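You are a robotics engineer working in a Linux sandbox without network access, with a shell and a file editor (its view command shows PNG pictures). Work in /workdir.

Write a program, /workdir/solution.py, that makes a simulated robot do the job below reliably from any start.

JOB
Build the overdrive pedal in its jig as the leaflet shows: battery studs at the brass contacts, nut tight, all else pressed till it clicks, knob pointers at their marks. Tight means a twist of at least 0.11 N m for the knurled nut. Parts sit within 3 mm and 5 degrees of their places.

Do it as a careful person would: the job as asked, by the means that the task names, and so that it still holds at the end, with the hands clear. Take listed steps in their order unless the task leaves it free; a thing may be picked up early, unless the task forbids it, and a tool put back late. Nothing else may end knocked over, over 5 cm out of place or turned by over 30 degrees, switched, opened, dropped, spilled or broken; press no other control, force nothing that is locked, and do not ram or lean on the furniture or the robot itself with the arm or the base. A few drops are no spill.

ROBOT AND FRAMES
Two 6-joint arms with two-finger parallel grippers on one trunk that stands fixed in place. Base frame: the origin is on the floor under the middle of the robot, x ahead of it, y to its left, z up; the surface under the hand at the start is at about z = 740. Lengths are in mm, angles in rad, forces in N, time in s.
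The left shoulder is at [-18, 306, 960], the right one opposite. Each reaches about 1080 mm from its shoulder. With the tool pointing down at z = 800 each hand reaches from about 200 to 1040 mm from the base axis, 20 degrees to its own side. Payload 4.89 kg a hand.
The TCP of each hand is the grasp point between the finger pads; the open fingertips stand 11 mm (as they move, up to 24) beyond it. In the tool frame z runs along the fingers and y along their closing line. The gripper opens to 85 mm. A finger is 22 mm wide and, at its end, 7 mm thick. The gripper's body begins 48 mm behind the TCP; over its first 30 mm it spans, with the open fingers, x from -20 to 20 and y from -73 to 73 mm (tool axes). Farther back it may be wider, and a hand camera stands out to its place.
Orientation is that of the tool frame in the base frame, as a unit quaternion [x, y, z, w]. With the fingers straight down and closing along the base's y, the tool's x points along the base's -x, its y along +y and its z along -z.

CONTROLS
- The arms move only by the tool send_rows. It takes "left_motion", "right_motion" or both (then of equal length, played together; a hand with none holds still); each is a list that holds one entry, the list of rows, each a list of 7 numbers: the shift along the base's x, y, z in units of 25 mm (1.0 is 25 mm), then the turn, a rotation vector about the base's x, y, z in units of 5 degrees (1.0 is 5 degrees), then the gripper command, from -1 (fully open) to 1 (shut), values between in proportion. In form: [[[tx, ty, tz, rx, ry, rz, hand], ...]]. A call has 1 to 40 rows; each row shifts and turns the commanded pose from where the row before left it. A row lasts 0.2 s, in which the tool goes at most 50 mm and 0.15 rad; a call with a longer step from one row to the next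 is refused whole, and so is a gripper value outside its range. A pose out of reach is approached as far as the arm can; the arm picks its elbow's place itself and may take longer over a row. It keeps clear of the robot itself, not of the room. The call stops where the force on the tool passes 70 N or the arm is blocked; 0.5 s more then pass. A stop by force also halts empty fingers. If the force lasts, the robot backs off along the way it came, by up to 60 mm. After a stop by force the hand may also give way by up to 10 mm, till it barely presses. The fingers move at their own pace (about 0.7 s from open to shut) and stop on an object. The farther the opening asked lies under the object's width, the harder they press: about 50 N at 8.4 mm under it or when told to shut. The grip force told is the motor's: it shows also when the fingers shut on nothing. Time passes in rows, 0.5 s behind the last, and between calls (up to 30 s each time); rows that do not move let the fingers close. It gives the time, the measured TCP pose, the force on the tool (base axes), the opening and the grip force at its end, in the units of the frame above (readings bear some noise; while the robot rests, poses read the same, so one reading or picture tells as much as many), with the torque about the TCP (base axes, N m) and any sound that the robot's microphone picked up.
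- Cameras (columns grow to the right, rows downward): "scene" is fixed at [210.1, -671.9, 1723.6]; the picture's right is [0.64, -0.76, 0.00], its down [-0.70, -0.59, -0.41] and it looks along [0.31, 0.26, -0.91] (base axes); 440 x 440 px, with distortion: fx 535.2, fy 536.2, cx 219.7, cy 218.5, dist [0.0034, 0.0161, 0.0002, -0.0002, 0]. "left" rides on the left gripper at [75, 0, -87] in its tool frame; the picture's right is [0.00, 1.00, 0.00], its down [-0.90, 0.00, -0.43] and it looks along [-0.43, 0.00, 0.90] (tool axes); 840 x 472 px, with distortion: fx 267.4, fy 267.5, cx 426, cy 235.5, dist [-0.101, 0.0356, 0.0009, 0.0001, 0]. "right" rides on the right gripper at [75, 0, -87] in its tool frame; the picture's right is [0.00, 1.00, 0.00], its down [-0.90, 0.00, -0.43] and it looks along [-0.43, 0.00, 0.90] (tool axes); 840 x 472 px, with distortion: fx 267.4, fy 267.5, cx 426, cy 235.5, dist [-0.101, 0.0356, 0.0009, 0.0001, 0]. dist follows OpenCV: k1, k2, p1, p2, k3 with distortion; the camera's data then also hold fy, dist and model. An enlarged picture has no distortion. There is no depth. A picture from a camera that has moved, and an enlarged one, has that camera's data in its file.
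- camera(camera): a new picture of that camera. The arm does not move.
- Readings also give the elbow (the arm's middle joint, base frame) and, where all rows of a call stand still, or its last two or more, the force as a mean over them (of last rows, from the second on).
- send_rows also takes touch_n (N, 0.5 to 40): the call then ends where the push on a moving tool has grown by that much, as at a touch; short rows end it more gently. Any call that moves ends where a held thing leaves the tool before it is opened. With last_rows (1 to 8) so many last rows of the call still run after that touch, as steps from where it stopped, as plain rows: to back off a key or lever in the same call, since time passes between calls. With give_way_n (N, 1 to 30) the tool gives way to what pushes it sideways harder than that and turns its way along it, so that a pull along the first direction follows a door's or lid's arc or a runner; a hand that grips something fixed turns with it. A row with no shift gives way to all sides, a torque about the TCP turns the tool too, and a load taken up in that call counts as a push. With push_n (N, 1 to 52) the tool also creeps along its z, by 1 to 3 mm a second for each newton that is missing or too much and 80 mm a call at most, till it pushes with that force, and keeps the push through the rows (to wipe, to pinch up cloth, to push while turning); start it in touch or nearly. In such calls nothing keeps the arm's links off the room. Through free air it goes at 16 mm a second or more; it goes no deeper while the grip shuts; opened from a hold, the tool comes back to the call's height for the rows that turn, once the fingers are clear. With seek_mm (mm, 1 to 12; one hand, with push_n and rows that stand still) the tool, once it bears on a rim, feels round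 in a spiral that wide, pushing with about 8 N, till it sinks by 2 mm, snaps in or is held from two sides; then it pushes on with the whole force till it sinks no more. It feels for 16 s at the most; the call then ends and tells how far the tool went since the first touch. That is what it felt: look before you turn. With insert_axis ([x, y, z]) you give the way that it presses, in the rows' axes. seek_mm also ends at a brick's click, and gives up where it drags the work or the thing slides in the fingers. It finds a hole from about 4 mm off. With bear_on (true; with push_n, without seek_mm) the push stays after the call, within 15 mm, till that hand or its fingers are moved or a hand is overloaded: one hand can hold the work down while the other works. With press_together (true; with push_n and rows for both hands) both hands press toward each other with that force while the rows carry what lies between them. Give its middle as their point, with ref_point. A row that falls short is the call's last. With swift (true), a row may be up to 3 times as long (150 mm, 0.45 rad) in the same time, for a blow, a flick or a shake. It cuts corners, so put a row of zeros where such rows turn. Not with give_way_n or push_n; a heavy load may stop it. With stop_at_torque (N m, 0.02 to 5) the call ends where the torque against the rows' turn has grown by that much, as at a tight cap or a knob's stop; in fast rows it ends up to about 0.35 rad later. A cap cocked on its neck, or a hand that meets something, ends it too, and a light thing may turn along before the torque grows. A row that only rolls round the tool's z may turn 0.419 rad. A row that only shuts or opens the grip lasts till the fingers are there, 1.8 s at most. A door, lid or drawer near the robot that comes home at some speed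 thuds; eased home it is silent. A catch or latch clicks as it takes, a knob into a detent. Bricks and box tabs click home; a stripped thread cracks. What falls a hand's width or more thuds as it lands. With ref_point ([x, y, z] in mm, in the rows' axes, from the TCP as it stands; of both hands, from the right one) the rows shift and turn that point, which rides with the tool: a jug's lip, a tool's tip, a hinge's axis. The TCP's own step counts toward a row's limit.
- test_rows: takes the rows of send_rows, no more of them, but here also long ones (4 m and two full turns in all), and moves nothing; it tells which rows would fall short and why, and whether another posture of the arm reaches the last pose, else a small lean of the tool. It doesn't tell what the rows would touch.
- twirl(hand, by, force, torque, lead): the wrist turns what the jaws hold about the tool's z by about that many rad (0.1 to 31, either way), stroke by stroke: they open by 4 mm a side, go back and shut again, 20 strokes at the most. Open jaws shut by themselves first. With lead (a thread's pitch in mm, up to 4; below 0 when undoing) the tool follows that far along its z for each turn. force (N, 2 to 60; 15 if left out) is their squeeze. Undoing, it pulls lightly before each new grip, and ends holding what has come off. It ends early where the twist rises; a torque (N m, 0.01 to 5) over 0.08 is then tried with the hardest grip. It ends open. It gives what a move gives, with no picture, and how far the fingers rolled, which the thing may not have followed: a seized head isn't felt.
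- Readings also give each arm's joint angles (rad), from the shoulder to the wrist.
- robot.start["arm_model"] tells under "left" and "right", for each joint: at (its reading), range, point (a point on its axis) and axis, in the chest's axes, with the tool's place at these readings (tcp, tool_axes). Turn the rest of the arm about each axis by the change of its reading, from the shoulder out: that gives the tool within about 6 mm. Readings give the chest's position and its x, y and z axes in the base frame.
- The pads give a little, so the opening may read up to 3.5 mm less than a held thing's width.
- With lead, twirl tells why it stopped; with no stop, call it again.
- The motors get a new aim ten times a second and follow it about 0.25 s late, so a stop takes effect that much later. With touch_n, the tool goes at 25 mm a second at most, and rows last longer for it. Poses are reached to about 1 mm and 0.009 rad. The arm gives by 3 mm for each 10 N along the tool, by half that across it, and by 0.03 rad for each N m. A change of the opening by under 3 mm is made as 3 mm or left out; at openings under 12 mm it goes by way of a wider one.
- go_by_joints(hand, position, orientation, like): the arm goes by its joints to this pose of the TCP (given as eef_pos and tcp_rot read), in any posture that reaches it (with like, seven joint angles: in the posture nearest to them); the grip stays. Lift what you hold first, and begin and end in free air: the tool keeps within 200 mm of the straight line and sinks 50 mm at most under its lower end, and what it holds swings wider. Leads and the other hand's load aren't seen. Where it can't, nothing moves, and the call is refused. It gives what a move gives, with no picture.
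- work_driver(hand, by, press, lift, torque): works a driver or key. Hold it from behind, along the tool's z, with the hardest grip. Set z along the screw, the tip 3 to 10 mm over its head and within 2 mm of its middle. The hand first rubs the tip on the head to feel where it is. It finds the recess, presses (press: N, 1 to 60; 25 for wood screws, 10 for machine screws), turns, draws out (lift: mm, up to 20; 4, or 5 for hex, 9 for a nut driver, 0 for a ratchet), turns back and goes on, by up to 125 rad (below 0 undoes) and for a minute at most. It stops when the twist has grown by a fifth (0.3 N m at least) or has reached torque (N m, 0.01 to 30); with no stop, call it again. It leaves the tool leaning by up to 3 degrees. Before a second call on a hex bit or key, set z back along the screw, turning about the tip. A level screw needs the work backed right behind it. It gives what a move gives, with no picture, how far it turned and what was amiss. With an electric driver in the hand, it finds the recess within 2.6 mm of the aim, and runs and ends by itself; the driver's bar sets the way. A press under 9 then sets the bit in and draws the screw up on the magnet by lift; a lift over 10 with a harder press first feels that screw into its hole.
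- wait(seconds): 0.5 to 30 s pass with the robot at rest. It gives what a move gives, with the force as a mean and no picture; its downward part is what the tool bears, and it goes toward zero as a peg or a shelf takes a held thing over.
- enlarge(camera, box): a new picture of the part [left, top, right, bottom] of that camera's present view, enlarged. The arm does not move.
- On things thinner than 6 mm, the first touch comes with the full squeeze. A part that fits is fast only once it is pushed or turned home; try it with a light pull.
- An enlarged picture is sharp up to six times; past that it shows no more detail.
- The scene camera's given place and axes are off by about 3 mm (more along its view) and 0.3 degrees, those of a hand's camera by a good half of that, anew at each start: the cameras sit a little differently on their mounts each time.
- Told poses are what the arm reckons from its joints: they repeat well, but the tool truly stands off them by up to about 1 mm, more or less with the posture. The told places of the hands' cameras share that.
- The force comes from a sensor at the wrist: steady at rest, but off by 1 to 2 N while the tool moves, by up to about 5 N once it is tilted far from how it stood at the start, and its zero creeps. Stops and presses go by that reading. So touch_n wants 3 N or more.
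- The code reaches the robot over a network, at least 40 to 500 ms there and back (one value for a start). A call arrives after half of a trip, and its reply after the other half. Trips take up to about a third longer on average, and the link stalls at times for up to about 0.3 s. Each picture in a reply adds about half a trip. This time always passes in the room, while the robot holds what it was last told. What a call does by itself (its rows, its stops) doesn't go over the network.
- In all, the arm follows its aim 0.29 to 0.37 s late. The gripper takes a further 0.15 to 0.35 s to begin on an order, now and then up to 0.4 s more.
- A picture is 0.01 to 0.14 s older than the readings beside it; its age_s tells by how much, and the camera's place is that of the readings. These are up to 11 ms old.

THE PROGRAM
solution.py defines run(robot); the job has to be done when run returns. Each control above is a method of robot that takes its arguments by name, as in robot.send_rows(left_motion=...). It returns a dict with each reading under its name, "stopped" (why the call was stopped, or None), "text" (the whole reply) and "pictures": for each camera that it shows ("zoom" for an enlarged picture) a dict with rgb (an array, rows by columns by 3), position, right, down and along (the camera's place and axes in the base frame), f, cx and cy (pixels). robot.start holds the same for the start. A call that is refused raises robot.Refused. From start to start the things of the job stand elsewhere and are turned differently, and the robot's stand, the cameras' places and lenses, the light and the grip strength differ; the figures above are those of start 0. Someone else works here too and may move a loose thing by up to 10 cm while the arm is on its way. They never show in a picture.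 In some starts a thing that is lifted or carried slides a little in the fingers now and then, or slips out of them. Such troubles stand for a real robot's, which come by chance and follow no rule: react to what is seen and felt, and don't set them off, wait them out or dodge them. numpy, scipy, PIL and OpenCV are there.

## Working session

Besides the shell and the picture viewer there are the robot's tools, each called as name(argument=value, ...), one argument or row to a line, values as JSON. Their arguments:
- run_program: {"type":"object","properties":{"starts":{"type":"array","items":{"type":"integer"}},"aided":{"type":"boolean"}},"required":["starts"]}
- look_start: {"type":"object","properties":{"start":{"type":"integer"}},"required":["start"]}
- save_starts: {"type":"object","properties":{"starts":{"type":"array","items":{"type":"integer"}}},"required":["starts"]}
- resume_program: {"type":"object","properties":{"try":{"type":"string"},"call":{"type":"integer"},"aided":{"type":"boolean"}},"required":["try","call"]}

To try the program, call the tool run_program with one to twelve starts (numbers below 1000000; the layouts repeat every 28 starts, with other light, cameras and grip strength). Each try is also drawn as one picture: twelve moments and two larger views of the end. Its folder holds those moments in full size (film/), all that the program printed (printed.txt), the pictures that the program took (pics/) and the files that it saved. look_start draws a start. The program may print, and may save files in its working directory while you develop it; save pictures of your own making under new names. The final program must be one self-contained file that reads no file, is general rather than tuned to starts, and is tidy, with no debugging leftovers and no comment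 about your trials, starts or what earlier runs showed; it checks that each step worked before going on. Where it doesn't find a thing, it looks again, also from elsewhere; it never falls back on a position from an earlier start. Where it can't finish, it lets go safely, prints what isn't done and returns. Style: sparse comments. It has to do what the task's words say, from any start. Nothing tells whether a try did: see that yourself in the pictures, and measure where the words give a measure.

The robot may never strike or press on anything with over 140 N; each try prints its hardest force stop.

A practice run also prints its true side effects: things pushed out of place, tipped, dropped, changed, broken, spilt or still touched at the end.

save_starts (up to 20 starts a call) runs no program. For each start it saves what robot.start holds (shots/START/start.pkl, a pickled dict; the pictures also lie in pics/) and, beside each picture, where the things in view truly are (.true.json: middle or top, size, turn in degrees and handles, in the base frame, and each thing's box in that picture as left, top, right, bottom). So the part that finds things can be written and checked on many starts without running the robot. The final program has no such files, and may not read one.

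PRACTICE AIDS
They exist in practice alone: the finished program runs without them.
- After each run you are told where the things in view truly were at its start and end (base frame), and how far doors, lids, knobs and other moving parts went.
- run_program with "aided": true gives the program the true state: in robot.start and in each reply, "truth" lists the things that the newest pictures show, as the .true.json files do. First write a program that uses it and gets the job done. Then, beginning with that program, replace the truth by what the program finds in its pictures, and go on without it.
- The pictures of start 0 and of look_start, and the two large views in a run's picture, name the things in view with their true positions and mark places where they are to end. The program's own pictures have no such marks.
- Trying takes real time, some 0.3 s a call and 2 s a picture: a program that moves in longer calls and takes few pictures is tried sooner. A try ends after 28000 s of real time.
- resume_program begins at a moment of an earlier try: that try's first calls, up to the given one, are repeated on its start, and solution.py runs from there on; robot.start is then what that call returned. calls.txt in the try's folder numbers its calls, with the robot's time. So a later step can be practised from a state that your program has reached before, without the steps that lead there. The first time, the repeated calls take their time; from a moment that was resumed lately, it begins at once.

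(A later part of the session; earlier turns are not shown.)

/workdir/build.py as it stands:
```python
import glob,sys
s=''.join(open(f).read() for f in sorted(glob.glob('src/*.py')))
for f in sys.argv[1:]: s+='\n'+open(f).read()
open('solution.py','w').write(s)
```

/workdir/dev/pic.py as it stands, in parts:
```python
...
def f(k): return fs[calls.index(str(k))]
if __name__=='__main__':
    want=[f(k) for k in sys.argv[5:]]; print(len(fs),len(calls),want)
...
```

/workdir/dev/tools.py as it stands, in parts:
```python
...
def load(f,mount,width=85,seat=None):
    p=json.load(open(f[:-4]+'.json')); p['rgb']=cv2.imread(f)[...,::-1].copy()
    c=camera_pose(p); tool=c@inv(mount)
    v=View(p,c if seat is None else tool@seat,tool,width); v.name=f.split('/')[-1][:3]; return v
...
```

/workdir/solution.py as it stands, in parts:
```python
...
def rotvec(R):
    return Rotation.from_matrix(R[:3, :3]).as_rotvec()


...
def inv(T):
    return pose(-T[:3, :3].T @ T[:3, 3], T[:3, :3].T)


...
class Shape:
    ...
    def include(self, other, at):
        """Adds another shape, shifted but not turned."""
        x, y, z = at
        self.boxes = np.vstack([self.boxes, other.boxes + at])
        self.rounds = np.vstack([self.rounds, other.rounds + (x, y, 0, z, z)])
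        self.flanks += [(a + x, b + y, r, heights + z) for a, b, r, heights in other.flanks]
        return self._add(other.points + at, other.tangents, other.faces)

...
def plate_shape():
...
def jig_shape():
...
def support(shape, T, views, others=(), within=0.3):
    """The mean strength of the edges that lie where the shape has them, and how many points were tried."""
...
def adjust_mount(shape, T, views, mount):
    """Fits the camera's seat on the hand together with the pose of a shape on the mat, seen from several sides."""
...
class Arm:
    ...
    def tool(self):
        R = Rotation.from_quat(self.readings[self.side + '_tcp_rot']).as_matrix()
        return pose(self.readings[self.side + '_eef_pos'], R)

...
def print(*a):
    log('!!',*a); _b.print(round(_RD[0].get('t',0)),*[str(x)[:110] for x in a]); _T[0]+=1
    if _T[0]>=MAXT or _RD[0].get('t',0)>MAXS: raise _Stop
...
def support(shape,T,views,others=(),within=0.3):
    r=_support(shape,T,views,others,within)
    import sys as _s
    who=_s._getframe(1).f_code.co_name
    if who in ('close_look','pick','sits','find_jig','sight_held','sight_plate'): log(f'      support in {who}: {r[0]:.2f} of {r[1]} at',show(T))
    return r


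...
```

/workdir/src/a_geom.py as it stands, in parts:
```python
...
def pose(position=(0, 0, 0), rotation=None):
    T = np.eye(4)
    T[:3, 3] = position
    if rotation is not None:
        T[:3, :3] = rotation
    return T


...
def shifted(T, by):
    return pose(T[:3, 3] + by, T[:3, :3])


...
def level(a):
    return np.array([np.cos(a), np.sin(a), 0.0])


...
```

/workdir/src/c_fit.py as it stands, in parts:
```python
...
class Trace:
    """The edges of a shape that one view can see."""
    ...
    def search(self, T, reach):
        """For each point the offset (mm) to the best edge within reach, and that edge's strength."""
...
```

```bash
cd /workdir; python3 build.py; grep -nE '^!!|calibrate|find_jig|refit|^< sight_plate' runs/020_start62/log.txt | cut -c1-170 | head -30; for f in runs/020_start*/log.txt runs/021*/log.txt; do echo $f $(grep -m1 '^< find_jig' $f | cut -c19-) '|' $(grep -m1 '^< calibrate' $f| cut -c20-); done; cat tmp/t41.py; cat dev/sets.py; cat dev/tools.py
```

```text
1:> find_jig
11:      support in find_jig: 0.55 of 1642 at [522.75, -422.0, 749.32] yaw -89.8 tilt 0.2
12:< find_jig cpu 1.4 [522.75, -422.0, 749.32] yaw -89.8 tilt 0.2
21:> calibrate
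28:< calibrate cpu 0.3 [518.0, -421.71, 751.04] yaw -89.9 tilt 0.0 mount [ 2.07 -0.03 -0.65]
55:!! board: it is no longer where it was seen
59:> refit_jig
67:> calibrate
74:< calibrate cpu 0.3 [516.47, -420.78, 751.01] yaw -89.9 tilt 0.0 mount [ 3.47  1.2  -2.79]
75:< refit_jig cpu 0.7 [519.06, -422.24, 750.58] yaw -89.7 tilt 0.1
106:< sight_plate cpu 0.0 [516.43, -421.06, 751.02] yaw -89.9 tilt 0.0
123:< sight_plate cpu 0.0 [515.74, -420.85, 750.89] yaw -89.8 tilt 0.0
141:< sight_plate cpu 0.0 [515.77, -420.56, 750.79] yaw -89.8 tilt 0.0
165:!! chip: the fingers met something
169:> refit_jig
178:> calibrate
185:< calibrate cpu 0.4 [515.92, -421.14, 751.03] yaw -89.7 tilt 0.0 mount [ 2.74  0.9  -1.78]
186:< refit_jig cpu 0.8 [517.59, -420.6, 750.59] yaw -89.8 tilt 0.3
256:< sight_plate cpu 0.0 [516.71, -421.35, 750.82] yaw -89.6 tilt 0.0
273:< sight_plate cpu 0.1 [516.19, -420.73, 750.61] yaw -89.8 tilt 0.2
307:< sight_plate cpu 0.0 [515.48, -420.19, 750.33] yaw -89.9 tilt 0.0
321:< sight_plate cpu 0.1 [515.56, -419.92, 750.05] yaw -89.8 tilt 0.1
343:!! cover: lifting ended early: stopped in row 4 (right hand): the held thing left the tool; the commanded pose is now the measured one
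348:> refit_jig
356:> calibrate
363:< calibrate cpu 0.5 [516.1, -420.74, 751.02] yaw -90.0 tilt 0.0 mount [ 3.12  0.94 -2.12]
364:< refit_jig cpu 1.0 [517.59, -420.6, 750.59] yaw -89.8 tilt 0.3
396:< sight_plate cpu 0.1 [516.58, -420.92, 750.99] yaw -90.0 tilt 0.0
410:< sight_plate cpu 0.1 [516.15, -420.68, 750.99] yaw -89.8 tilt 0.1
445:< sight_plate cpu 0.1 [516.31, -420.84, 751.04] yaw -89.8 tilt 0.1
runs/020_start56/log.txt [519.02, -421.34, 749.93] yaw -90.0 tilt 0.1 | [516.45, -420.48, 751.0] yaw -90.0 tilt 0.0 mount [ 1.67 0.4 -1.45]
runs/020_start58/log.txt [568.02, -420.2, 751.72] yaw -90.0 tilt 0.2 | [566.33, -420.11, 751.08] yaw -89.9 tilt 0.0 mount [1.62 0.26 1.3 ]
runs/020_start59/log.txt [516.27, -421.59, 749.13] yaw -90.0 tilt 0.2 | [516.3, -420.32, 750.99] yaw -90.0 tilt 0.0 mount [ 0.37 1.06 -0.92]
runs/020_start60/log.txt [767.59, -36.23, 750.5] yaw -44.7 tilt 0.1 | [767.89, -38.45, 751.0] yaw -44.9 tilt 0.0 mount [ 0.38 -1.33 -0.11]
runs/020_start61/log.txt [520.11, -470.0, 747.63] yaw -89.9 tilt 0.2 | [516.09, -470.89, 750.95] yaw -90.0 tilt 0.0 mount [ 1.75 -1.12 -3.57]
runs/020_start62/log.txt [522.75, -422.0, 749.32] yaw -89.8 tilt 0.2 | [518.0, -421.71, 751.04] yaw -89.9 tilt 0.0 mount [ 2.07 -0.03 -0.65]
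runs/020_start63/log.txt [467.05, -522.45, 749.72] yaw -90.1 tilt 0.2 | [465.74, -520.28, 751.03] yaw -89.9 tilt 0.0 mount [ 1.42 1.36 -0.39]
runs/020_start64/log.txt [515.22, -517.33, 752.42] yaw -90.0 tilt 0.1 | [516.72, -520.15, 751.02] yaw -89.9 tilt 0.0 mount [-1.78 -2.12 2.51]
runs/020_start65/log.txt [515.58, -519.72, 751.79] yaw -90.0 tilt 0.2 | [515.69, -520.5, 751.03] yaw -90.0 tilt 0.0 mount [-0.19 -1.42 1.14]
runs/020_start67/log.txt [771.17, 102.91, 745.93] yaw -45.3 tilt 0.2 | [768.57, 101.52, 750.91] yaw -45.1 tilt 0.0 mount [ 2.17 -0.18 -5.3 ]
runs/020_start68/log.txt [466.66, -20.08, 750.81] yaw -89.9 tilt 0.1 | [465.47, -20.3, 751.03] yaw -89.9 tilt 0.0 mount [0.45 0.02 0.72]
runs/020_start69/log.txt [769.12, -38.1, 752.41] yaw -44.8 tilt 0.2 | [767.97, -37.52, 751.02] yaw -44.9 tilt 0.0 mount [-0.71 0.55 1.19]
runs/021_start1/log.txt [467.12, -469.55, 750.95] yaw -89.9 tilt 0.1 | [466.1, -470.44, 751.03] yaw -89.9 tilt 0.0 mount [ 0.9 -1.25 0.26]
runs/021_start13/log.txt [772.05, -37.85, 749.65] yaw -45.1 tilt 0.2 | [768.49, -39.38, 751.04] yaw -45.0 tilt 0.0 mount [ 3. 0.6 -1.56]
runs/021_start23/log.txt [517.3, -520.26, 750.96] yaw -90.2 tilt 0.1 | [516.29, -519.99, 751.04] yaw -90.1 tilt 0.0 mount [0.93 0.09 0.62]
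from dev.replay import *
R=Run('020',63); B=R.at(108); p=B.parts[1]; p.pose=flat(516.1,-400.8,751,-165.6*DEG); p.doubt=2
views=[R.view(108),R.view(110)]; others=B.surroundings(p)
T=B.alight(p,p.pose,views,others,(2.2,1.4,.9)); print(show(T),support(p.shape,T,views,others,.4))
dv=[v.dimmed() for v in views]
T2=B.alight(p,p.pose,dv,others,(2.2,1.4,.9)); print(show(T2),support(p.shape,T2,dv,others,.4))
found=sorted(scan(p.body,p.attitudes,dv,p.centre,8,p.cell),key=lambda f:-f[0])
for f in found[:8]: print(round(f[0],1),show(f[1]))
w,U=B.match(p,views,p.centre,8); print(w,show(U))
sheet([draw(v,[(p.shape,T)],size=500,pad=90) for v in views+dv]+[draw(v,[(p.shape,U)],size=500,pad=90) for v in dv],'tmp/m.png',4)
import pickle
from dev.tools import *
from dev.mock import Mock
from dev.world import LONG
FILES={int(f.split('start')[1].split('/')[0]):f for f in sorted(glob.glob('/workdir/runs/*/set.pkl'))}
def unpack(d):
    v=View(dict(rgb=cv2.imdecode(d['png'],1),f=d['f'],cx=d['middle'][0]+.5,cy=d['middle'][1]+.5),d['camera'],d['tool'],85); return v
def scout(n):
    D=pickle.load(open(FILES[n],'rb')); B=Builder(Mock(n%28)); B.jig,B.plate,B.leaflet=D['jig'],D['plate'],D['leaflet']; B.arm=B.arms[0]
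    return B,D
def err(p,T,t):
    if T is None: return 999,0,0
    c=apply(T,p.shape.centre); tilt=np.degrees(angle(T[:3,2],Z)); per={'chip':180,'nut':1,'cap':1}.get(p.name,360)
    dy=(np.degrees(heading(T[:3,0]))-t['yaw']+per/2)%per-per/2
    return np.linalg.norm((c-t['centre'])[:2]),tilt-(t['tilt'] or 0),dy if not t['tilt'] else 0
import sys,json,glob,time
sys.path.insert(0,'/workdir')
from solution import *
def load(f,mount,width=85,seat=None):
    p=json.load(open(f[:-4]+'.json')); p['rgb']=cv2.imread(f)[...,::-1].copy()
    c=camera_pose(p); tool=c@inv(mount)
    v=View(p,c if seat is None else tool@seat,tool,width); v.name=f.split('/')[-1][:3]; return v
def draw(view,items,zoom=1.0,pad=12,gamma=0.7,size=None):
    im=(255*(view.rgb[...,::-1]/255.)**gamma).astype(np.uint8)
    trs=[]
    for it in items:
        t=Trace(view,it[0],it[1],it[2] if len(it)>2 else ())
        if len(t.points): t.lay(it[1]); trs.append(t)
    if trs:
        uv=np.vstack([t.uv for t in trs]); lo=np.maximum(uv.min(0)-pad,0).astype(int); hi=(uv.max(0)+pad).astype(int)
    else: lo=np.array([0,0]); hi=np.array(im.shape[1::-1])
    im=im[lo[1]:hi[1],lo[0]:hi[0]]
    if size: zoom=size/max(im.shape[:2])
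    im=cv2.resize(im,None,fx=zoom,fy=zoom,interpolation=cv2.INTER_CUBIC)
    for k,t in enumerate(trs):
        for u in t.uv:
            q=((u-lo+0.5)*zoom-0.5)*16; cv2.circle(im,(int(q[0]),int(q[1])),14,[(255,0,255),(0,255,0),(0,128,255)][k%3],-1,cv2.LINE_AA,4)
    return im
def sheet(ims,out,cols):
    H=max(i.shape[0] for i in ims);W=max(i.shape[1] for i in ims)
    ims=[cv2.copyMakeBorder(i,0,H-i.shape[0]+2,0,W-i.shape[1]+2,0) for i in ims]
    while len(ims)%cols: ims.append(np.zeros_like(ims[0]))
    cv2.imwrite(out,np.vstack([np.hstack(ims[i:i+cols]) for i in range(0,len(ims),cols)]))
def show(T): return f'{np.round(T[:3,3],2)} yaw {np.degrees(heading(T[:3,0])):.2f} tilt {np.degrees(angle(T[:3,2],Z)):.2f}'
def refine_dims(make,P,T,views,free,its=6,reach=(1.5,1.2,1,0.8,0.6,0.6)):
    P=dict(P)
    for it in range(its):
        s=make(P); T=fit(s,T,views,[reach[it]],prior=(pose(T[:3,3],swing(T[:3,2],Z)@T[:3,:3]),(20,20,0.001,.001,.001,.4),np.eye(3)))
        H=np.eye(len(free)+3)*0.5; g=np.zeros(len(free)+3)
        for v in views:
            eye=apply(inv(T),v.eye); p0,t0=s.edges(eye)
            tr=Trace(v,s,T)
            if len(tr.points)<4: continue
            idx=[int(np.argmin(np.abs(p0-p).sum(1))) for p in tr.points]
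            off,st=tr.search(T,reach[it]); pull=tr.pull()
            J=[]
            for k in free:
                Q=dict(P); Q[k]+=1e-4; p1,_=make(Q).edges(eye)
                J.append((((p1-p0)[idx]/1e-4)@T[:3,:3].T*pull).sum(1))
            J=np.column_stack(J+[pull[:,0],pull[:,1],np.cross(tr.world-T[:3,3],pull)[:,2]]); W=J.T*trust(off,st,reach[it]*1.5); H+=W@J; g+=W@off
        d=np.linalg.solve(H,g)
        for k,x in zip(free,d): P[k]+=x
        T=shifted(turn(Z*d[-1],T[:3,3])@T,(d[-3],d[-2],0))
    return P,T
```

```bash
cd /workdir; cat tmp/t30.py tmp/t31.py tmp/t40.py; cat dev/world.py; sed -n 1,45p runs/020_start62/log.txt | cut -c1-150
```

```text
from dev.sets import *
for n in [int(a) for a in sys.argv[1:]] or FILES:
    B,D=scout(n); t0=time.process_time(); B.locate([unpack(d) for d in D['survey']])
    es={p.name:err(p,p.pose,D['truth'][LONG[p.name]]) for p in B.parts if LONG[p.name] in D['truth']}
    print(n,'cpu %.0f'%(time.process_time()-t0),len(es),'worst %.1f'%max([e[0] for e in es.values() if e[0]<4]),{k:np.round(e).tolist() for k,e in es.items() if e[0]>=4 or (k in('board','cover','battery') and max(abs(e[1]),abs(e[2]))>8)},flush=True)
from dev.sets import *
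for n in [int(a) for a in sys.argv[1:]] or FILES:
    B,D=scout(n); out=[]
    for p in B.parts: p.pose,p.doubt=D['close'][p.name]['prior'],2.
    for p in B.parts:
        C=D['close'][p.name]; views=[unpack(d) for d in C['views']]
        if np.linalg.norm(p.centre-C['truth']['centre'])>8: out.append(p.name+' moved'); continue
        _,T=B.match(p,views,p.centre,5+p.doubt+p.cell)
        s,c=support(p.shape,T,views,B.surroundings(p),0.4); e=err(p,T,C['truth'])
        bad=e[0]>1.8 or abs(e[1])>4 or abs(e[2])>2.5
        out.append(f"{p.name[:4]} {s:.2f}"+(f" **{e[0]:.1f},{e[1]:.0f},{e[2]:.1f}**" if bad else ''))
    print(n,' | '.join(out),flush=True)
from dev.sets import *
import solution as S
# margin between the best pose and the best pose with another up direction / heading
for n in [int(a) for a in sys.argv[1:]] or FILES:
    B,D=scout(n); out=[]
    for p in B.parts: p.pose,p.doubt=D['close'][p.name]['prior'],2.
    for p in B.parts:
        C=D['close'][p.name]; views=[unpack(d) for d in C['views']]
        if np.linalg.norm(p.centre-C['truth']['centre'])>8: out.append(p.name+' moved'); continue
        rec=[]; f=S.eased_evidence
        def g(shape,T,v,o):
            r=f(shape,T,v,o); rec.append((r,T,evidence(shape,T,v,.35,o))); return r
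        S.eased_evidence=g; t0=time.process_time()
        sc,T=B.match(p,views,p.centre,5+p.doubt+p.cell); S.eased_evidence=f
        e=err(p,T,C['truth']); bad=e[0]>2.5 or abs(e[1])>4 or abs(e[2])>2.5
        col=slice(2,3) if p.name in('nut','cap','chip') else slice(0,3)
        oth=[r for r in rec if np.abs(r[1]-T)[:3,col].max()>0.3]
        same=[r for r in rec if np.abs(r[1]-T)[:3,col].max()<=0.3]
        m=1-max([r[0] for r in oth],default=0)/sc; m0=1-max([r[2] for r in oth],default=0)/max(r[2] for r in same)
        out.append(f"{p.name[:4]} {100*m:2.0f}/{100*m0:2.0f}"+(f" **{e[0]:.1f},{e[1]:.0f},{e[2]:.1f}**" if bad else ''))
    print(n,' | '.join(out),f'{time.process_time()-t0:.1f}',flush=True)
# true layout as model poses
import pickle,os
from dev.tools import *
from dev.truth import all_truth
LONG=dict(zip(['board','chip','battery','cover','nut','cap','red knob','blue knob','yellow knob'],['circuit board','amplifier chip','block battery','pedal cover','knurled nut','foot switch cap','red knob','blue knob','yellow knob']))
TR=all_truth()
def true_jig(n):
    t=TR[n]
    if 'pedal base plate' in t: p=t['pedal base plate']; return flat(*p['centre'][:2],751,p['yaw']*DEG)
    x,y,a={15:(516,-471,-90),16:(466,-421,-90),19:(769,-39,-45),27:(516,-471,-90)}[n]; return flat(x,y,751,a*DEG)
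def true_leaflet(n):
    p=TR[n].get('pedal leaflet')
    return flat(*p['centre'][:2],740,p['yaw']*DEG) if p else shifted(true_jig(n)@pose(Y*275),-Z*11)
def true_parts(n,parts):
    f=f'/workdir/tmp/poses{n}.pkl'; known=pickle.load(open(f,'rb')) if os.path.exists(f) else {}
    for p in parts:
        t=TR[n][LONG[p.name]]
        if t['tilt'] and known.get(p.name) is not None: p.pose=known[p.name]; continue
        R=rot(Z*t['yaw']*DEG)@rot(X*(t['tilt'] or 0)*DEG)
        p.pose=pose(np.array(t['centre'])-R@p.shape.centre,R)
        if not t['tilt']: p.pose[2,3]=751 if p.pose[2,3]>746 and p.pose[2,3]<753 else p.pose[2,3]
> find_jig
   #1 t6.0 l send_rows 20  [328.7, 742.5, 1149.8] lean 0 q6 0.76 F [-0.3, 0.0, -0.5] M -0.00 w 85.2 
   #2 t8.3 r send_rows 7  [418.2, -260.8, 1078.0] lean 10 q6 0.08 F [0.2, -1.1, -0.6] M 0.01 w 85.2 
   #3 t8.3 r enlarge  {'camera': 'right', 'box': [413, 3, 635, 225]}
   #4 t8.3 r enlarge  {'camera': 'right', 'box': [426, 163, 576, 313]}
   #5 t8.3 r enlarge  {'camera': 'right', 'box': [202, 3, 426, 227]}
   #6 t8.3 r enlarge  {'camera': 'right', 'box': [266, 163, 416, 314]}
   #7 t8.3 r enlarge  {'camera': 'right', 'box': [0, 0, 302, 302]}
   #8 t8.3 r enlarge  {'camera': 'right', 'box': [101, 147, 287, 332]}
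   #9 t8.3 r camera  {'camera': 'right'}
      support in find_jig: 0.55 of 1642 at [522.75, -422.0, 749.32] yaw -89.8 tilt 0.2
< find_jig cpu 1.4 [522.75, -422.0, 749.32] yaw -89.8 tilt 0.2
   #10 t13.6 r send_rows 9  [431.4, -582.7, 1076.5] lean 10 q6 -0.83 F [0.0, -0.5, -0.3] M -0.00 w 85.2 
   #11 t13.6 r enlarge  {'camera': 'right', 'box': [544, 0, 840, 295]}
   #12 t13.6 r enlarge  {'camera': 'right', 'box': [563, 149, 747, 333]}
   #13 t13.6 r enlarge  {'camera': 'right', 'box': [426, 7, 647, 228]}
   #14 t13.6 r enlarge  {'camera': 'right', 'box': [434, 165, 584, 316]}
   #15 t13.6 r enlarge  {'camera': 'right', 'box': [217, 5, 437, 226]}
   #16 t13.6 r enlarge  {'camera': 'right', 'box': [274, 165, 424, 315]}
   #17 t13.6 r camera  {'camera': 'right'}
> calibrate
   #18 t19.3 r send_rows 10  [495.4, -466.5, 841.8] lean 0 q6 -1.47 F [0.0, -0.2, -0.1] M 0.01 w 85.2 
   #19 t19.3 r enlarge  {'camera': 'right', 'box': [305, 171, 541, 407]}
   #20 t22.6 r send_rows 10  [567.6, -422.0, 881.7] lean 0 q6 -0.27 F [-0.5, -0.1, -0.1] M -0.00 w 85.2 
   #21 t22.6 r enlarge  {'camera': 'right', 'box': [303, 29, 550, 277]}
   #22 t25.8 r send_rows 10  [494.9, -377.0, 841.4] lean 0 q6 0.84 F [0.1, 0.0, -0.2] M -0.02 w 85.2 
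   #23 t25.8 r enlarge  {'camera': 'right', 'box': [309, 171, 546, 408]}
< calibrate cpu 0.3 [518.0, -421.71, 751.04] yaw -89.9 tilt 0.0 mount [ 2.07 -0.03 -0.65]
> locate
< locate cpu 13.2 leaflet [804.72, -425.61, 739.12] yaw -99.3 tilt 0.1
      board [470.5, -274.8, 771.6] yaw -12.2 tilt 0.1 TRUE [468.0, -273.0, 772.0] yaw -12.0 tilt 0
      chip [367.8, -331.6, 742.6] yaw -86.9 tilt 180.0 TRUE [365.0, -330.0, 744.0] yaw -86.0 tilt 0
      battery [574.9, -250.5, 758.6] yaw 28.6 tilt 0.0 TRUE [573.0, -249.0, 759.0] yaw 28.0 tilt 0
      cover [529.0, -547.1, 763.9] yaw -93.9 tilt 0.0 TRUE [526.0, -546.0, 765.0] yaw -94.0 tilt 0
      nut [418.1, -563.3, 754.3] yaw 141.1 tilt 0.0 TRUE [415.0, -562.0, 755.0] yaw 140.0 tilt 0
      cap [522.2, -761.5, 749.2] yaw -2.5 tilt 29.4 TRUE [519.0, -760.0, 750.0] yaw -165.0 tilt 30
      red knob [509.8, -631.8, 758.4] yaw -56.2 tilt 0.0 TRUE [506.0, -631.0, 759.0] yaw -62.0 tilt 0
      blue knob [595.5, -604.3, 758.6] yaw -18.8 tilt 0.0 TRUE [592.0, -604.0, 759.0] yaw -21.0 tilt 0
      yellow knob [578.8, -690.3, 758.6] yaw -7.3 tilt 0.0 TRUE [575.0, -690.0, 759.0] yaw -12.0 tilt 0
> close_look board
   #24 t42.8 r send_rows 10  [498.5, -375.2, 894.0] lean 0 q6 -0.21 F [0.1, 0.1, -0.5] M -0.00 w 85.2 
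   #25 t42.8 r enlarge  {'camera': 'right', 'box': [465, 94, 633, 262]}
   #26 t45.4 r send_rows 6  [496.4, -175.1, 893.0] lean 0 q6 0.24 F [0.7, -0.2, -0.4] M -0.00 w 85.2 
   #27 t45.4 r enlarge  {'camera': 'right', 'box': [217, 96, 386, 264]}
      support in close_look: 0.51 of 1027 at [466.36, -288.86, 748.9] yaw -12.3 tilt 0.0
```

```bash
cd /workdir; export OMP_NUM_THREADS=1; cat > tmp/t42.py <<'EOF'
from dev.replay import *
import solution as S
runs=[('020',s) for s in (56,58,59,60,61,62,63,64,65,67,68,69)]+[('021',s) for s in (1,13,23)]
def cal(R):
    i=next(i for i,l in enumerate(R.L) if l.startswith('> calibrate')); ks=[]
    for l in R.L[i+1:]:
        if l.startswith('<'): break
        if 'enlarge' in l: ks.append(int(l.split()[0][1:]))
    A=R.B.arms[0]; T=R.P(next(l for l in R.L if l.startswith('< find_jig')))
    return T,[load(R.fs[R.calls.index(k)],A.told_mount) for k in ks],A
if __name__=='__main__':
  for r in runs:
    R=Run(*r); T,views,A=cal(R); out=[]
    for shape in (plate_shape(),plate_shape().include(jig_shape(),(0,0,0))):
        for v in views: v.camera=v.tool@A.told_mount
        U,m=adjust_mount(shape,T,views,A.told_mount)
        out.append(f"{np.round(U[:2,3],1)} {np.round((m-A.told_mount)[:3,3],1)} {np.round(np.degrees(rotvec(inv(A.told_mount)@m)),2)} s {support(plate_shape(),U,views,within=.4)[0]:.2f}")
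    print(r[1],' | '.join(out))
EOF
./py tmp/t42.py
```

```text
56 [ 516.5 -420.5] [ 1.7  0.4 -1.5] [0.06 0.02 0.07] s 0.52 | [ 516.5 -420.6] [ 1.6  0.4 -1.4] [0.07 0.02 0.06] s 0.52
58 [ 566.3 -420.1] [1.6 0.3 1.3] [ 0.03  0.01 -0.04] s 0.60 | [ 566.4 -420.2] [1.6 0.3 1.4] [ 0.03  0.01 -0.04] s 0.59
59 [ 516.3 -420.3] [ 0.4  1.1 -0.9] [-0.03  0.05 -0.  ] s 0.61 | [ 516.3 -420.4] [ 0.3  1.  -0.9] [-0.04  0.05 -0.01] s 0.61
60 [767.9 -38.5] [ 0.4 -1.3 -0.1] [ 0.01 -0.06  0.12] s 0.57 | [767.9 -38.4] [ 0.2 -1.3  0. ] [ 0.03 -0.07  0.14] s 0.57
61 [ 516.1 -470.9] [ 1.7 -1.1 -3.6] [ 0.01 -0.04  0.02] s 0.63 | [ 516.1 -470.9] [ 1.6 -1.1 -3.6] [ 0.03 -0.05  0.02] s 0.63
62 [ 518.2 -421.8] [ 1.8 -0.1 -0.3] [ 0.04 -0.02  0.06] s 0.38 | [ 516.5 -420.8] [ 3.3  1.2 -2.7] [0.13 0.02 0.15] s 0.60
63 [ 465.7 -520.3] [ 1.4  1.4 -0.4] [-0.02  0.06 -0.04] s 0.59 | [ 465.7 -520.3] [ 1.5  1.4 -0.4] [-0.05  0.05 -0.06] s 0.59
64 [ 516.7 -520.1] [-1.8 -2.1  2.5] [-0.04 -0.07 -0.01] s 0.58 | [ 516.7 -520.2] [-1.9 -2.1  2.6] [-0.03 -0.08 -0.02] s 0.58
65 [ 515.7 -520.5] [-0.2 -1.4  1.1] [ 0.02 -0.04  0.06] s 0.60 | [ 515.7 -520.5] [-0.3 -1.5  1.2] [ 0.03 -0.03  0.06] s 0.60
67 [768.6 101.5] [ 2.2 -0.2 -5.3] [-0.02  0.02 -0.04] s 0.63 | [768.6 101.5] [ 2.1 -0.2 -5.3] [-0.02  0.02 -0.08] s 0.63
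68 [465.5 -20.3] [0.5 0.  0.7] [-0.01  0.01 -0.04] s 0.66 | [465.5 -20.4] [0.4 0.  0.7] [-0.    0.   -0.07] s 0.66
69 [768.  -37.5] [-0.7  0.5  1.2] [0.01 0.02 0.1 ] s 0.52 | [768.  -37.5] [-0.9  0.5  1.3] [0.04 0.02 0.11] s 0.52
1 [ 466.1 -470.4] [ 0.9 -1.3  0.3] [ 0.03 -0.04  0.03] s 0.58 | [ 466.1 -470.5] [ 0.8 -1.3  0.3] [ 0.04 -0.03  0.03] s 0.58
13 [768.5 -39.4] [ 3.   0.6 -1.6] [ 0.04  0.04 -0.02] s 0.61 | [768.5 -39.4] [ 3.   0.6 -1.5] [ 0.04  0.05 -0.03] s 0.61
23 [ 516.3 -520. ] [0.9 0.1 0.6] [ 0.06  0.01 -0.03] s 0.60 | [ 516.3 -520. ] [0.8 0.1 0.7] [ 0.06  0.   -0.04] s 0.60
```

```bash
cd /workdir; export OMP_NUM_THREADS=1; cat > tmp/t43.py <<'EOF'
from tmp.t42 import *
rng=np.random.default_rng(0)
shape=plate_shape().include(jig_shape(),(0,0,0))
def go(T,views,A):
    for v in views: v.camera=v.tool@A.told_mount
    U,m=adjust_mount(shape,T,views,A.told_mount); return support(shape,U,views,within=.4)[0],U,m
for r in runs[::2]:
    R=Run(*r); T,views,A=cal(R); s0,U0,m0=go(T,views,A); out=[]
    for k in range(10):
        d=level(rng.uniform(0,7))*rng.uniform(4,10)
        s,U,m=go(shifted(U0,d),views,A); e=np.linalg.norm((m-m0)[:3,3])
        out.append(f'{np.linalg.norm(d):.0f}:'+('ok' if e<.4 else f'{e:.1f}/{s:.2f}'))
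    print(r[1],f'{s0:.2f}',' '.join(out))
EOF
./py tmp/t43.py
```

```text
56 0.54 6:2.8/0.24 4:ok 9:2.4/0.14 8:3.4/0.13 10:2.4/0.13 4:ok 4:ok 5:1.9/0.25 7:ok 7:3.9/0.11
59 0.65 5:1.8/0.41 8:ok 6:3.6/0.15 10:0.5/0.15 8:ok 6:ok 8:0.7/0.14 6:0.4/0.31 9:0.8/0.32 6:ok
61 0.67 6:6.6/0.18 6:4.1/0.18 9:0.5/0.33 8:ok 9:0.8/0.30 5:3.8/0.28 4:ok 5:1.6/0.41 9:0.6/0.33 4:ok
63 0.63 5:0.7/0.32 7:3.9/0.17 8:3.2/0.16 10:0.8/0.22 5:1.3/0.28 10:2.5/0.17 10:1.2/0.31 7:0.8/0.32 10:4.7/0.15 7:1.5/0.31
65 0.62 7:3.6/0.16 9:1.3/0.15 8:ok 10:3.5/0.15 8:3.9/0.14 10:0.6/0.30 9:0.6/0.30 10:0.6/0.30 10:1.6/0.12 9:0.6/0.30
68 0.70 5:0.8/0.34 10:1.2/0.16 7:ok 10:0.6/0.33 8:ok 4:ok 4:ok 7:4.0/0.22 4:ok 4:ok
1 0.62 7:0.6/0.30 7:0.6/0.29 5:ok 5:2.6/0.33 6:ok 7:2.6/0.16 7:3.1/0.17 6:2.9/0.34 8:3.8/0.17 6:0.6/0.29
23 0.63 8:3.2/0.18 5:ok 9:ok 9:0.4/0.29 9:ok 6:ok 8:1.2/0.25 8:2.5/0.13 5:ok 4:ok
```

```bash
cd /workdir; export OMP_NUM_THREADS=1; cat > tmp/t43.py <<'EOF'
from tmp.t42 import *
rng=np.random.default_rng(0)
shape=plate_shape().include(jig_shape(),(0,0,0))
def nearby(shape,T,views,reach,step):
    traces=[t for t in (Trace(v,shape,T) for v in views) if len(t.points)]
    steps=np.arange(-reach,reach+.01,step)
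    def score(U): return sum((s*np.exp(-0.5*(o/(step/2))**2)).sum() for o,s in (t.search(U,1.5*step) for t in traces))
    return sorted((T@pose((x,y,0)) for x in steps for y in steps),key=score,reverse=True)
def go(T,views,A):
    for v in views: v.camera=v.tool@A.told_mount
    U,m=adjust_mount(shape,T,views,A.told_mount); return support(shape,U,views,within=.4)[0],U,m
for r in runs:
    R=Run(*r); T,views,A=cal(R); s0,U0,m0=go(T,views,A); out=[]; t0=time.process_time()
    for k in range(5):
        d=level(rng.uniform(0,7))*rng.uniform(4,11)
        for v in views: v.camera=v.tool@A.told_mount
        res=[go(U,views,A) for U in nearby(shape,shifted(U0,d),views,10,2.5)[:3]]
        out.append(f'{np.linalg.norm(d):.0f}:'+''.join('+' if np.linalg.norm((m-m0)[:3,3])<.4 and s>s0-.04 else '-' for s,U,m in res))
    print(r[1],f'{s0:.2f}',' '.join(out),(time.process_time()-t0)/5)
EOF
./py tmp/t43.py
```

```text
56 0.54 6:+++ 4:+++ 10:+++ 9:+++ 11:+++ 0.5583999935999999
58 0.63 4:+++ 4:+++ 5:+++ 8:+++ 7:+++ 0.5575809526000001
59 0.65 5:+++ 9:+++ 7:+++ 11:+++ 9:++- 0.5017369051999999
60 0.61 7:+++ 9:+++ 6:++- 10:+++ 7:+++ 0.5127845312000001
61 0.67 6:+++ 6:+++ 10:++- 8:++- 10:+++ 0.5226204334000002
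62 0.64 6:+++ 4:+++ 5:+++ 10:++- 4:+++ 0.5387898270000001
63 0.63 5:++- 8:+++ 9:+++ 11:++- 5:+++ 0.5861384128000005
64 0.62 10:+++ 11:+++ 7:+++ 11:+++ 7:+++ 0.5511402762000003
65 0.62 7:+++ 10:+++ 9:+++ 11:+++ 9:++- 0.5792736628
67 0.67 11:+++ 10:+++ 11:+++ 11:+++ 10:+++ 0.5562718677999996
68 0.70 6:+++ 10:+++ 8:+++ 11:+++ 9:+++ 0.5957584544
69 0.55 4:+++ 4:+++ 8:+++ 4:+++ 4:+++ 0.5408034057999999
1 0.62 7:+++ 8:++- 6:+++ 6:+++ 6:+++ 0.5698959135999999
13 0.65 8:+++ 8:+++ 7:+++ 8:+++ 7:+++ 0.5693522466000005
23 0.63 8:+++ 5:+++ 10:+++ 10:+++ 10:+++ 0.5557006986000005
```

```bash
cd /workdir; export OMP_NUM_THREADS=1; ./py tmp/t41.py; grep -nE '^!!|close_look|chip' runs/020_start63/log.txt | cut -c1-170 | head -50
```

```text
[ 516.15 -400.98  751.86] yaw -165.33 tilt 0.02 (0.5806791874283574, 323)
[ 516.15 -400.98  751.86] yaw -165.33 tilt 0.02 (0.5830092116310469, 323)
46.4 [ 508.1 -402.8  751. ] yaw 88.66 tilt 0.00
43.1 [ 509.06 -401.34  748.27] yaw 88.66 tilt 20.00
32.8 [ 517.1 -405.8  743. ] yaw -167.90 tilt 0.00
31.8 [ 509.14 -405.26  748.27] yaw 88.66 tilt 20.00
31.5 [ 517.1 -405.8  752. ] yaw 12.10 tilt 180.00
30.1 [ 508.94 -411.22  760.5 ] yaw -79.24 tilt 90.00
29.8 [ 508.1 -403.8  755. ] yaw -91.34 tilt 180.00
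29.7 [ 514.56 -405.8   744.27] yaw 0.00 tilt 20.00
12.481966308864347 [ 507.23 -402.25  751.44] yaw 89.79 tilt 0.00
32:      chip [516.3, -400.6, 755.4] yaw 14.1 tilt 0.0 TRUE [517.0, -401.0, 755.0] yaw -166.0 tilt 0
40:> close_look board
45:      support in close_look: 0.56 of 1031 at [347.79, -344.5, 750.41] yaw 0.6 tilt 0.1
46:      support in close_look: 0.51 of 1031 at [347.79, -344.5, 750.41] yaw 0.6 tilt 0.1
47:< close_look cpu 1.0 True [347.7, -330.4, 773.0] yaw 0.6 tilt 0.1 TRUE [348.0, -330.0, 772.0] yaw 1.0 tilt 0
62:!! board: a move ended early: stopped in row 8 (right hand): the held thing left the tool; the commanded pose is now the measured one
84:> close_look board
89:      support in close_look: 0.13 of 675 at [414.99, -513.01, 745.94] yaw -4.1 tilt 11.0
90:< close_look cpu 1.0 False [433.4, -476.3, 773.6] yaw -53.1 tilt 0.3 TRUE [408.0, -429.0, 776.0] yaw -34.0 tilt 5
108:      chip [516.1, -400.8, 755.5] yaw -165.6 tilt 0.0 TRUE [517.0, -401.0, 755.0] yaw -166.0 tilt 0
116:> close_look board
121:      support in close_look: 0.53 of 1033 at [399.97, -438.91, 753.58] yaw -34.2 tilt 5.4
122:      support in close_look: 0.49 of 1033 at [399.97, -438.91, 753.58] yaw -34.2 tilt 5.4
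123:< close_look cpu 1.2 True [406.7, -429.1, 777.4] yaw -34.2 tilt 5.4 TRUE [408.0, -429.0, 776.0] yaw -34.0 tilt 5
186:> close_look chip
191:      support in close_look: 0.16 of 332 at [517.82, -406.65, 750.9] yaw -166.0 tilt 0.0
192:< close_look cpu 0.6 False [516.1, -400.8, 755.5] yaw -165.6 tilt 0.0 TRUE [517.0, -401.0, 755.0] yaw -166.0 tilt 0
193:> close_look chip
201:      support in close_look: 0.35 of 195 at [572.24, -680.02, 751.46] yaw -91.6 tilt 17.3
202:< close_look cpu 0.8 False [569.1, -667.9, 744.3] yaw 97.5 tilt 31.7 TRUE [517.0, -401.0, 755.0] yaw -166.0 tilt 0
203:> close_look chip
209:      support in close_look: 0.17 of 11 at [539.38, -774.92, 748.71] yaw 83.3 tilt 90.0
210:< close_look cpu 0.7 False [536.2, -767.1, 755.3] yaw -0.4 tilt 90.0 TRUE [517.0, -401.0, 755.0] yaw -166.0 tilt 0
211:> close_look chip
216:      support in close_look: 0.30 of 224 at [499.17, -401.82, 757.33] yaw -89.1 tilt 168.8
217:< close_look cpu 0.7 False [501.9, -406.8, 756.3] yaw 84.3 tilt 122.5 TRUE [517.0, -401.0, 755.0] yaw -166.0 tilt 0
234:      chip [515.9, -400.6, 755.8] yaw -166.2 tilt 0.0 TRUE [517.0, -401.0, 755.0] yaw -166.0 tilt 0
242:> close_look chip
247:      support in close_look: 0.33 of 149 at [507.23, -401.57, 760.63] yaw 89.8 tilt 180.0
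248:< close_look cpu 0.7 False [515.9, -400.6, 755.8] yaw -166.2 tilt 0.0 TRUE [517.0, -401.0, 755.0] yaw -166.0 tilt 0
249:> close_look chip
257:      support in close_look: 0.41 of 196 at [570.67, -667.78, 756.55] yaw 88.7 tilt 17.7
258:      support in close_look: 0.40 of 196 at [570.67, -667.78, 756.55] yaw 88.7 tilt 17.7
259:< close_look cpu 0.7 True [569.3, -667.4, 760.8] yaw 88.7 tilt 17.7 TRUE [517.0, -401.0, 755.0] yaw -166.0 tilt 0
260:> to_seat chip
262:> to_seat chip
264:> to_mat chip
266:> to_mat chip
268:> pick chip
274:!! chip: it is no longer where it was seen
295:> close_look chip
300:      support in close_look: 0.31 of 159 at [571.53, -657.74, 753.17] yaw 79.6 tilt 33.5
301:< close_look cpu 0.6 False [569.3, -667.4, 760.8] yaw 88.7 tilt 17.7 TRUE [517.0, -401.0, 755.0] yaw -166.0 tilt 0
318:      chip [516.3, -400.7, 755.8] yaw 13.9 tilt 0.0 TRUE [517.0, -401.0, 755.0] yaw -166.0 tilt 0
326:> close_look chip
331:      support in close_look: 0.41 of 114 at [517.3, -405.55, 743.64] yaw 14.3 tilt 0.0
332:      support in close_look: 0.28 of 332 at [517.3, -405.55, 743.64] yaw 14.3 tilt 0.0
333:< close_look cpu 0.7 False [516.3, -400.7, 755.8] yaw 13.9 tilt 0.0 TRUE [517.0, -401.0, 755.0] yaw -166.0 tilt 0
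334:> close_look chip
342:      support in close_look: 0.29 of 137 at [571.39, -681.7, 753.74] yaw -89.0 tilt 162.2
```

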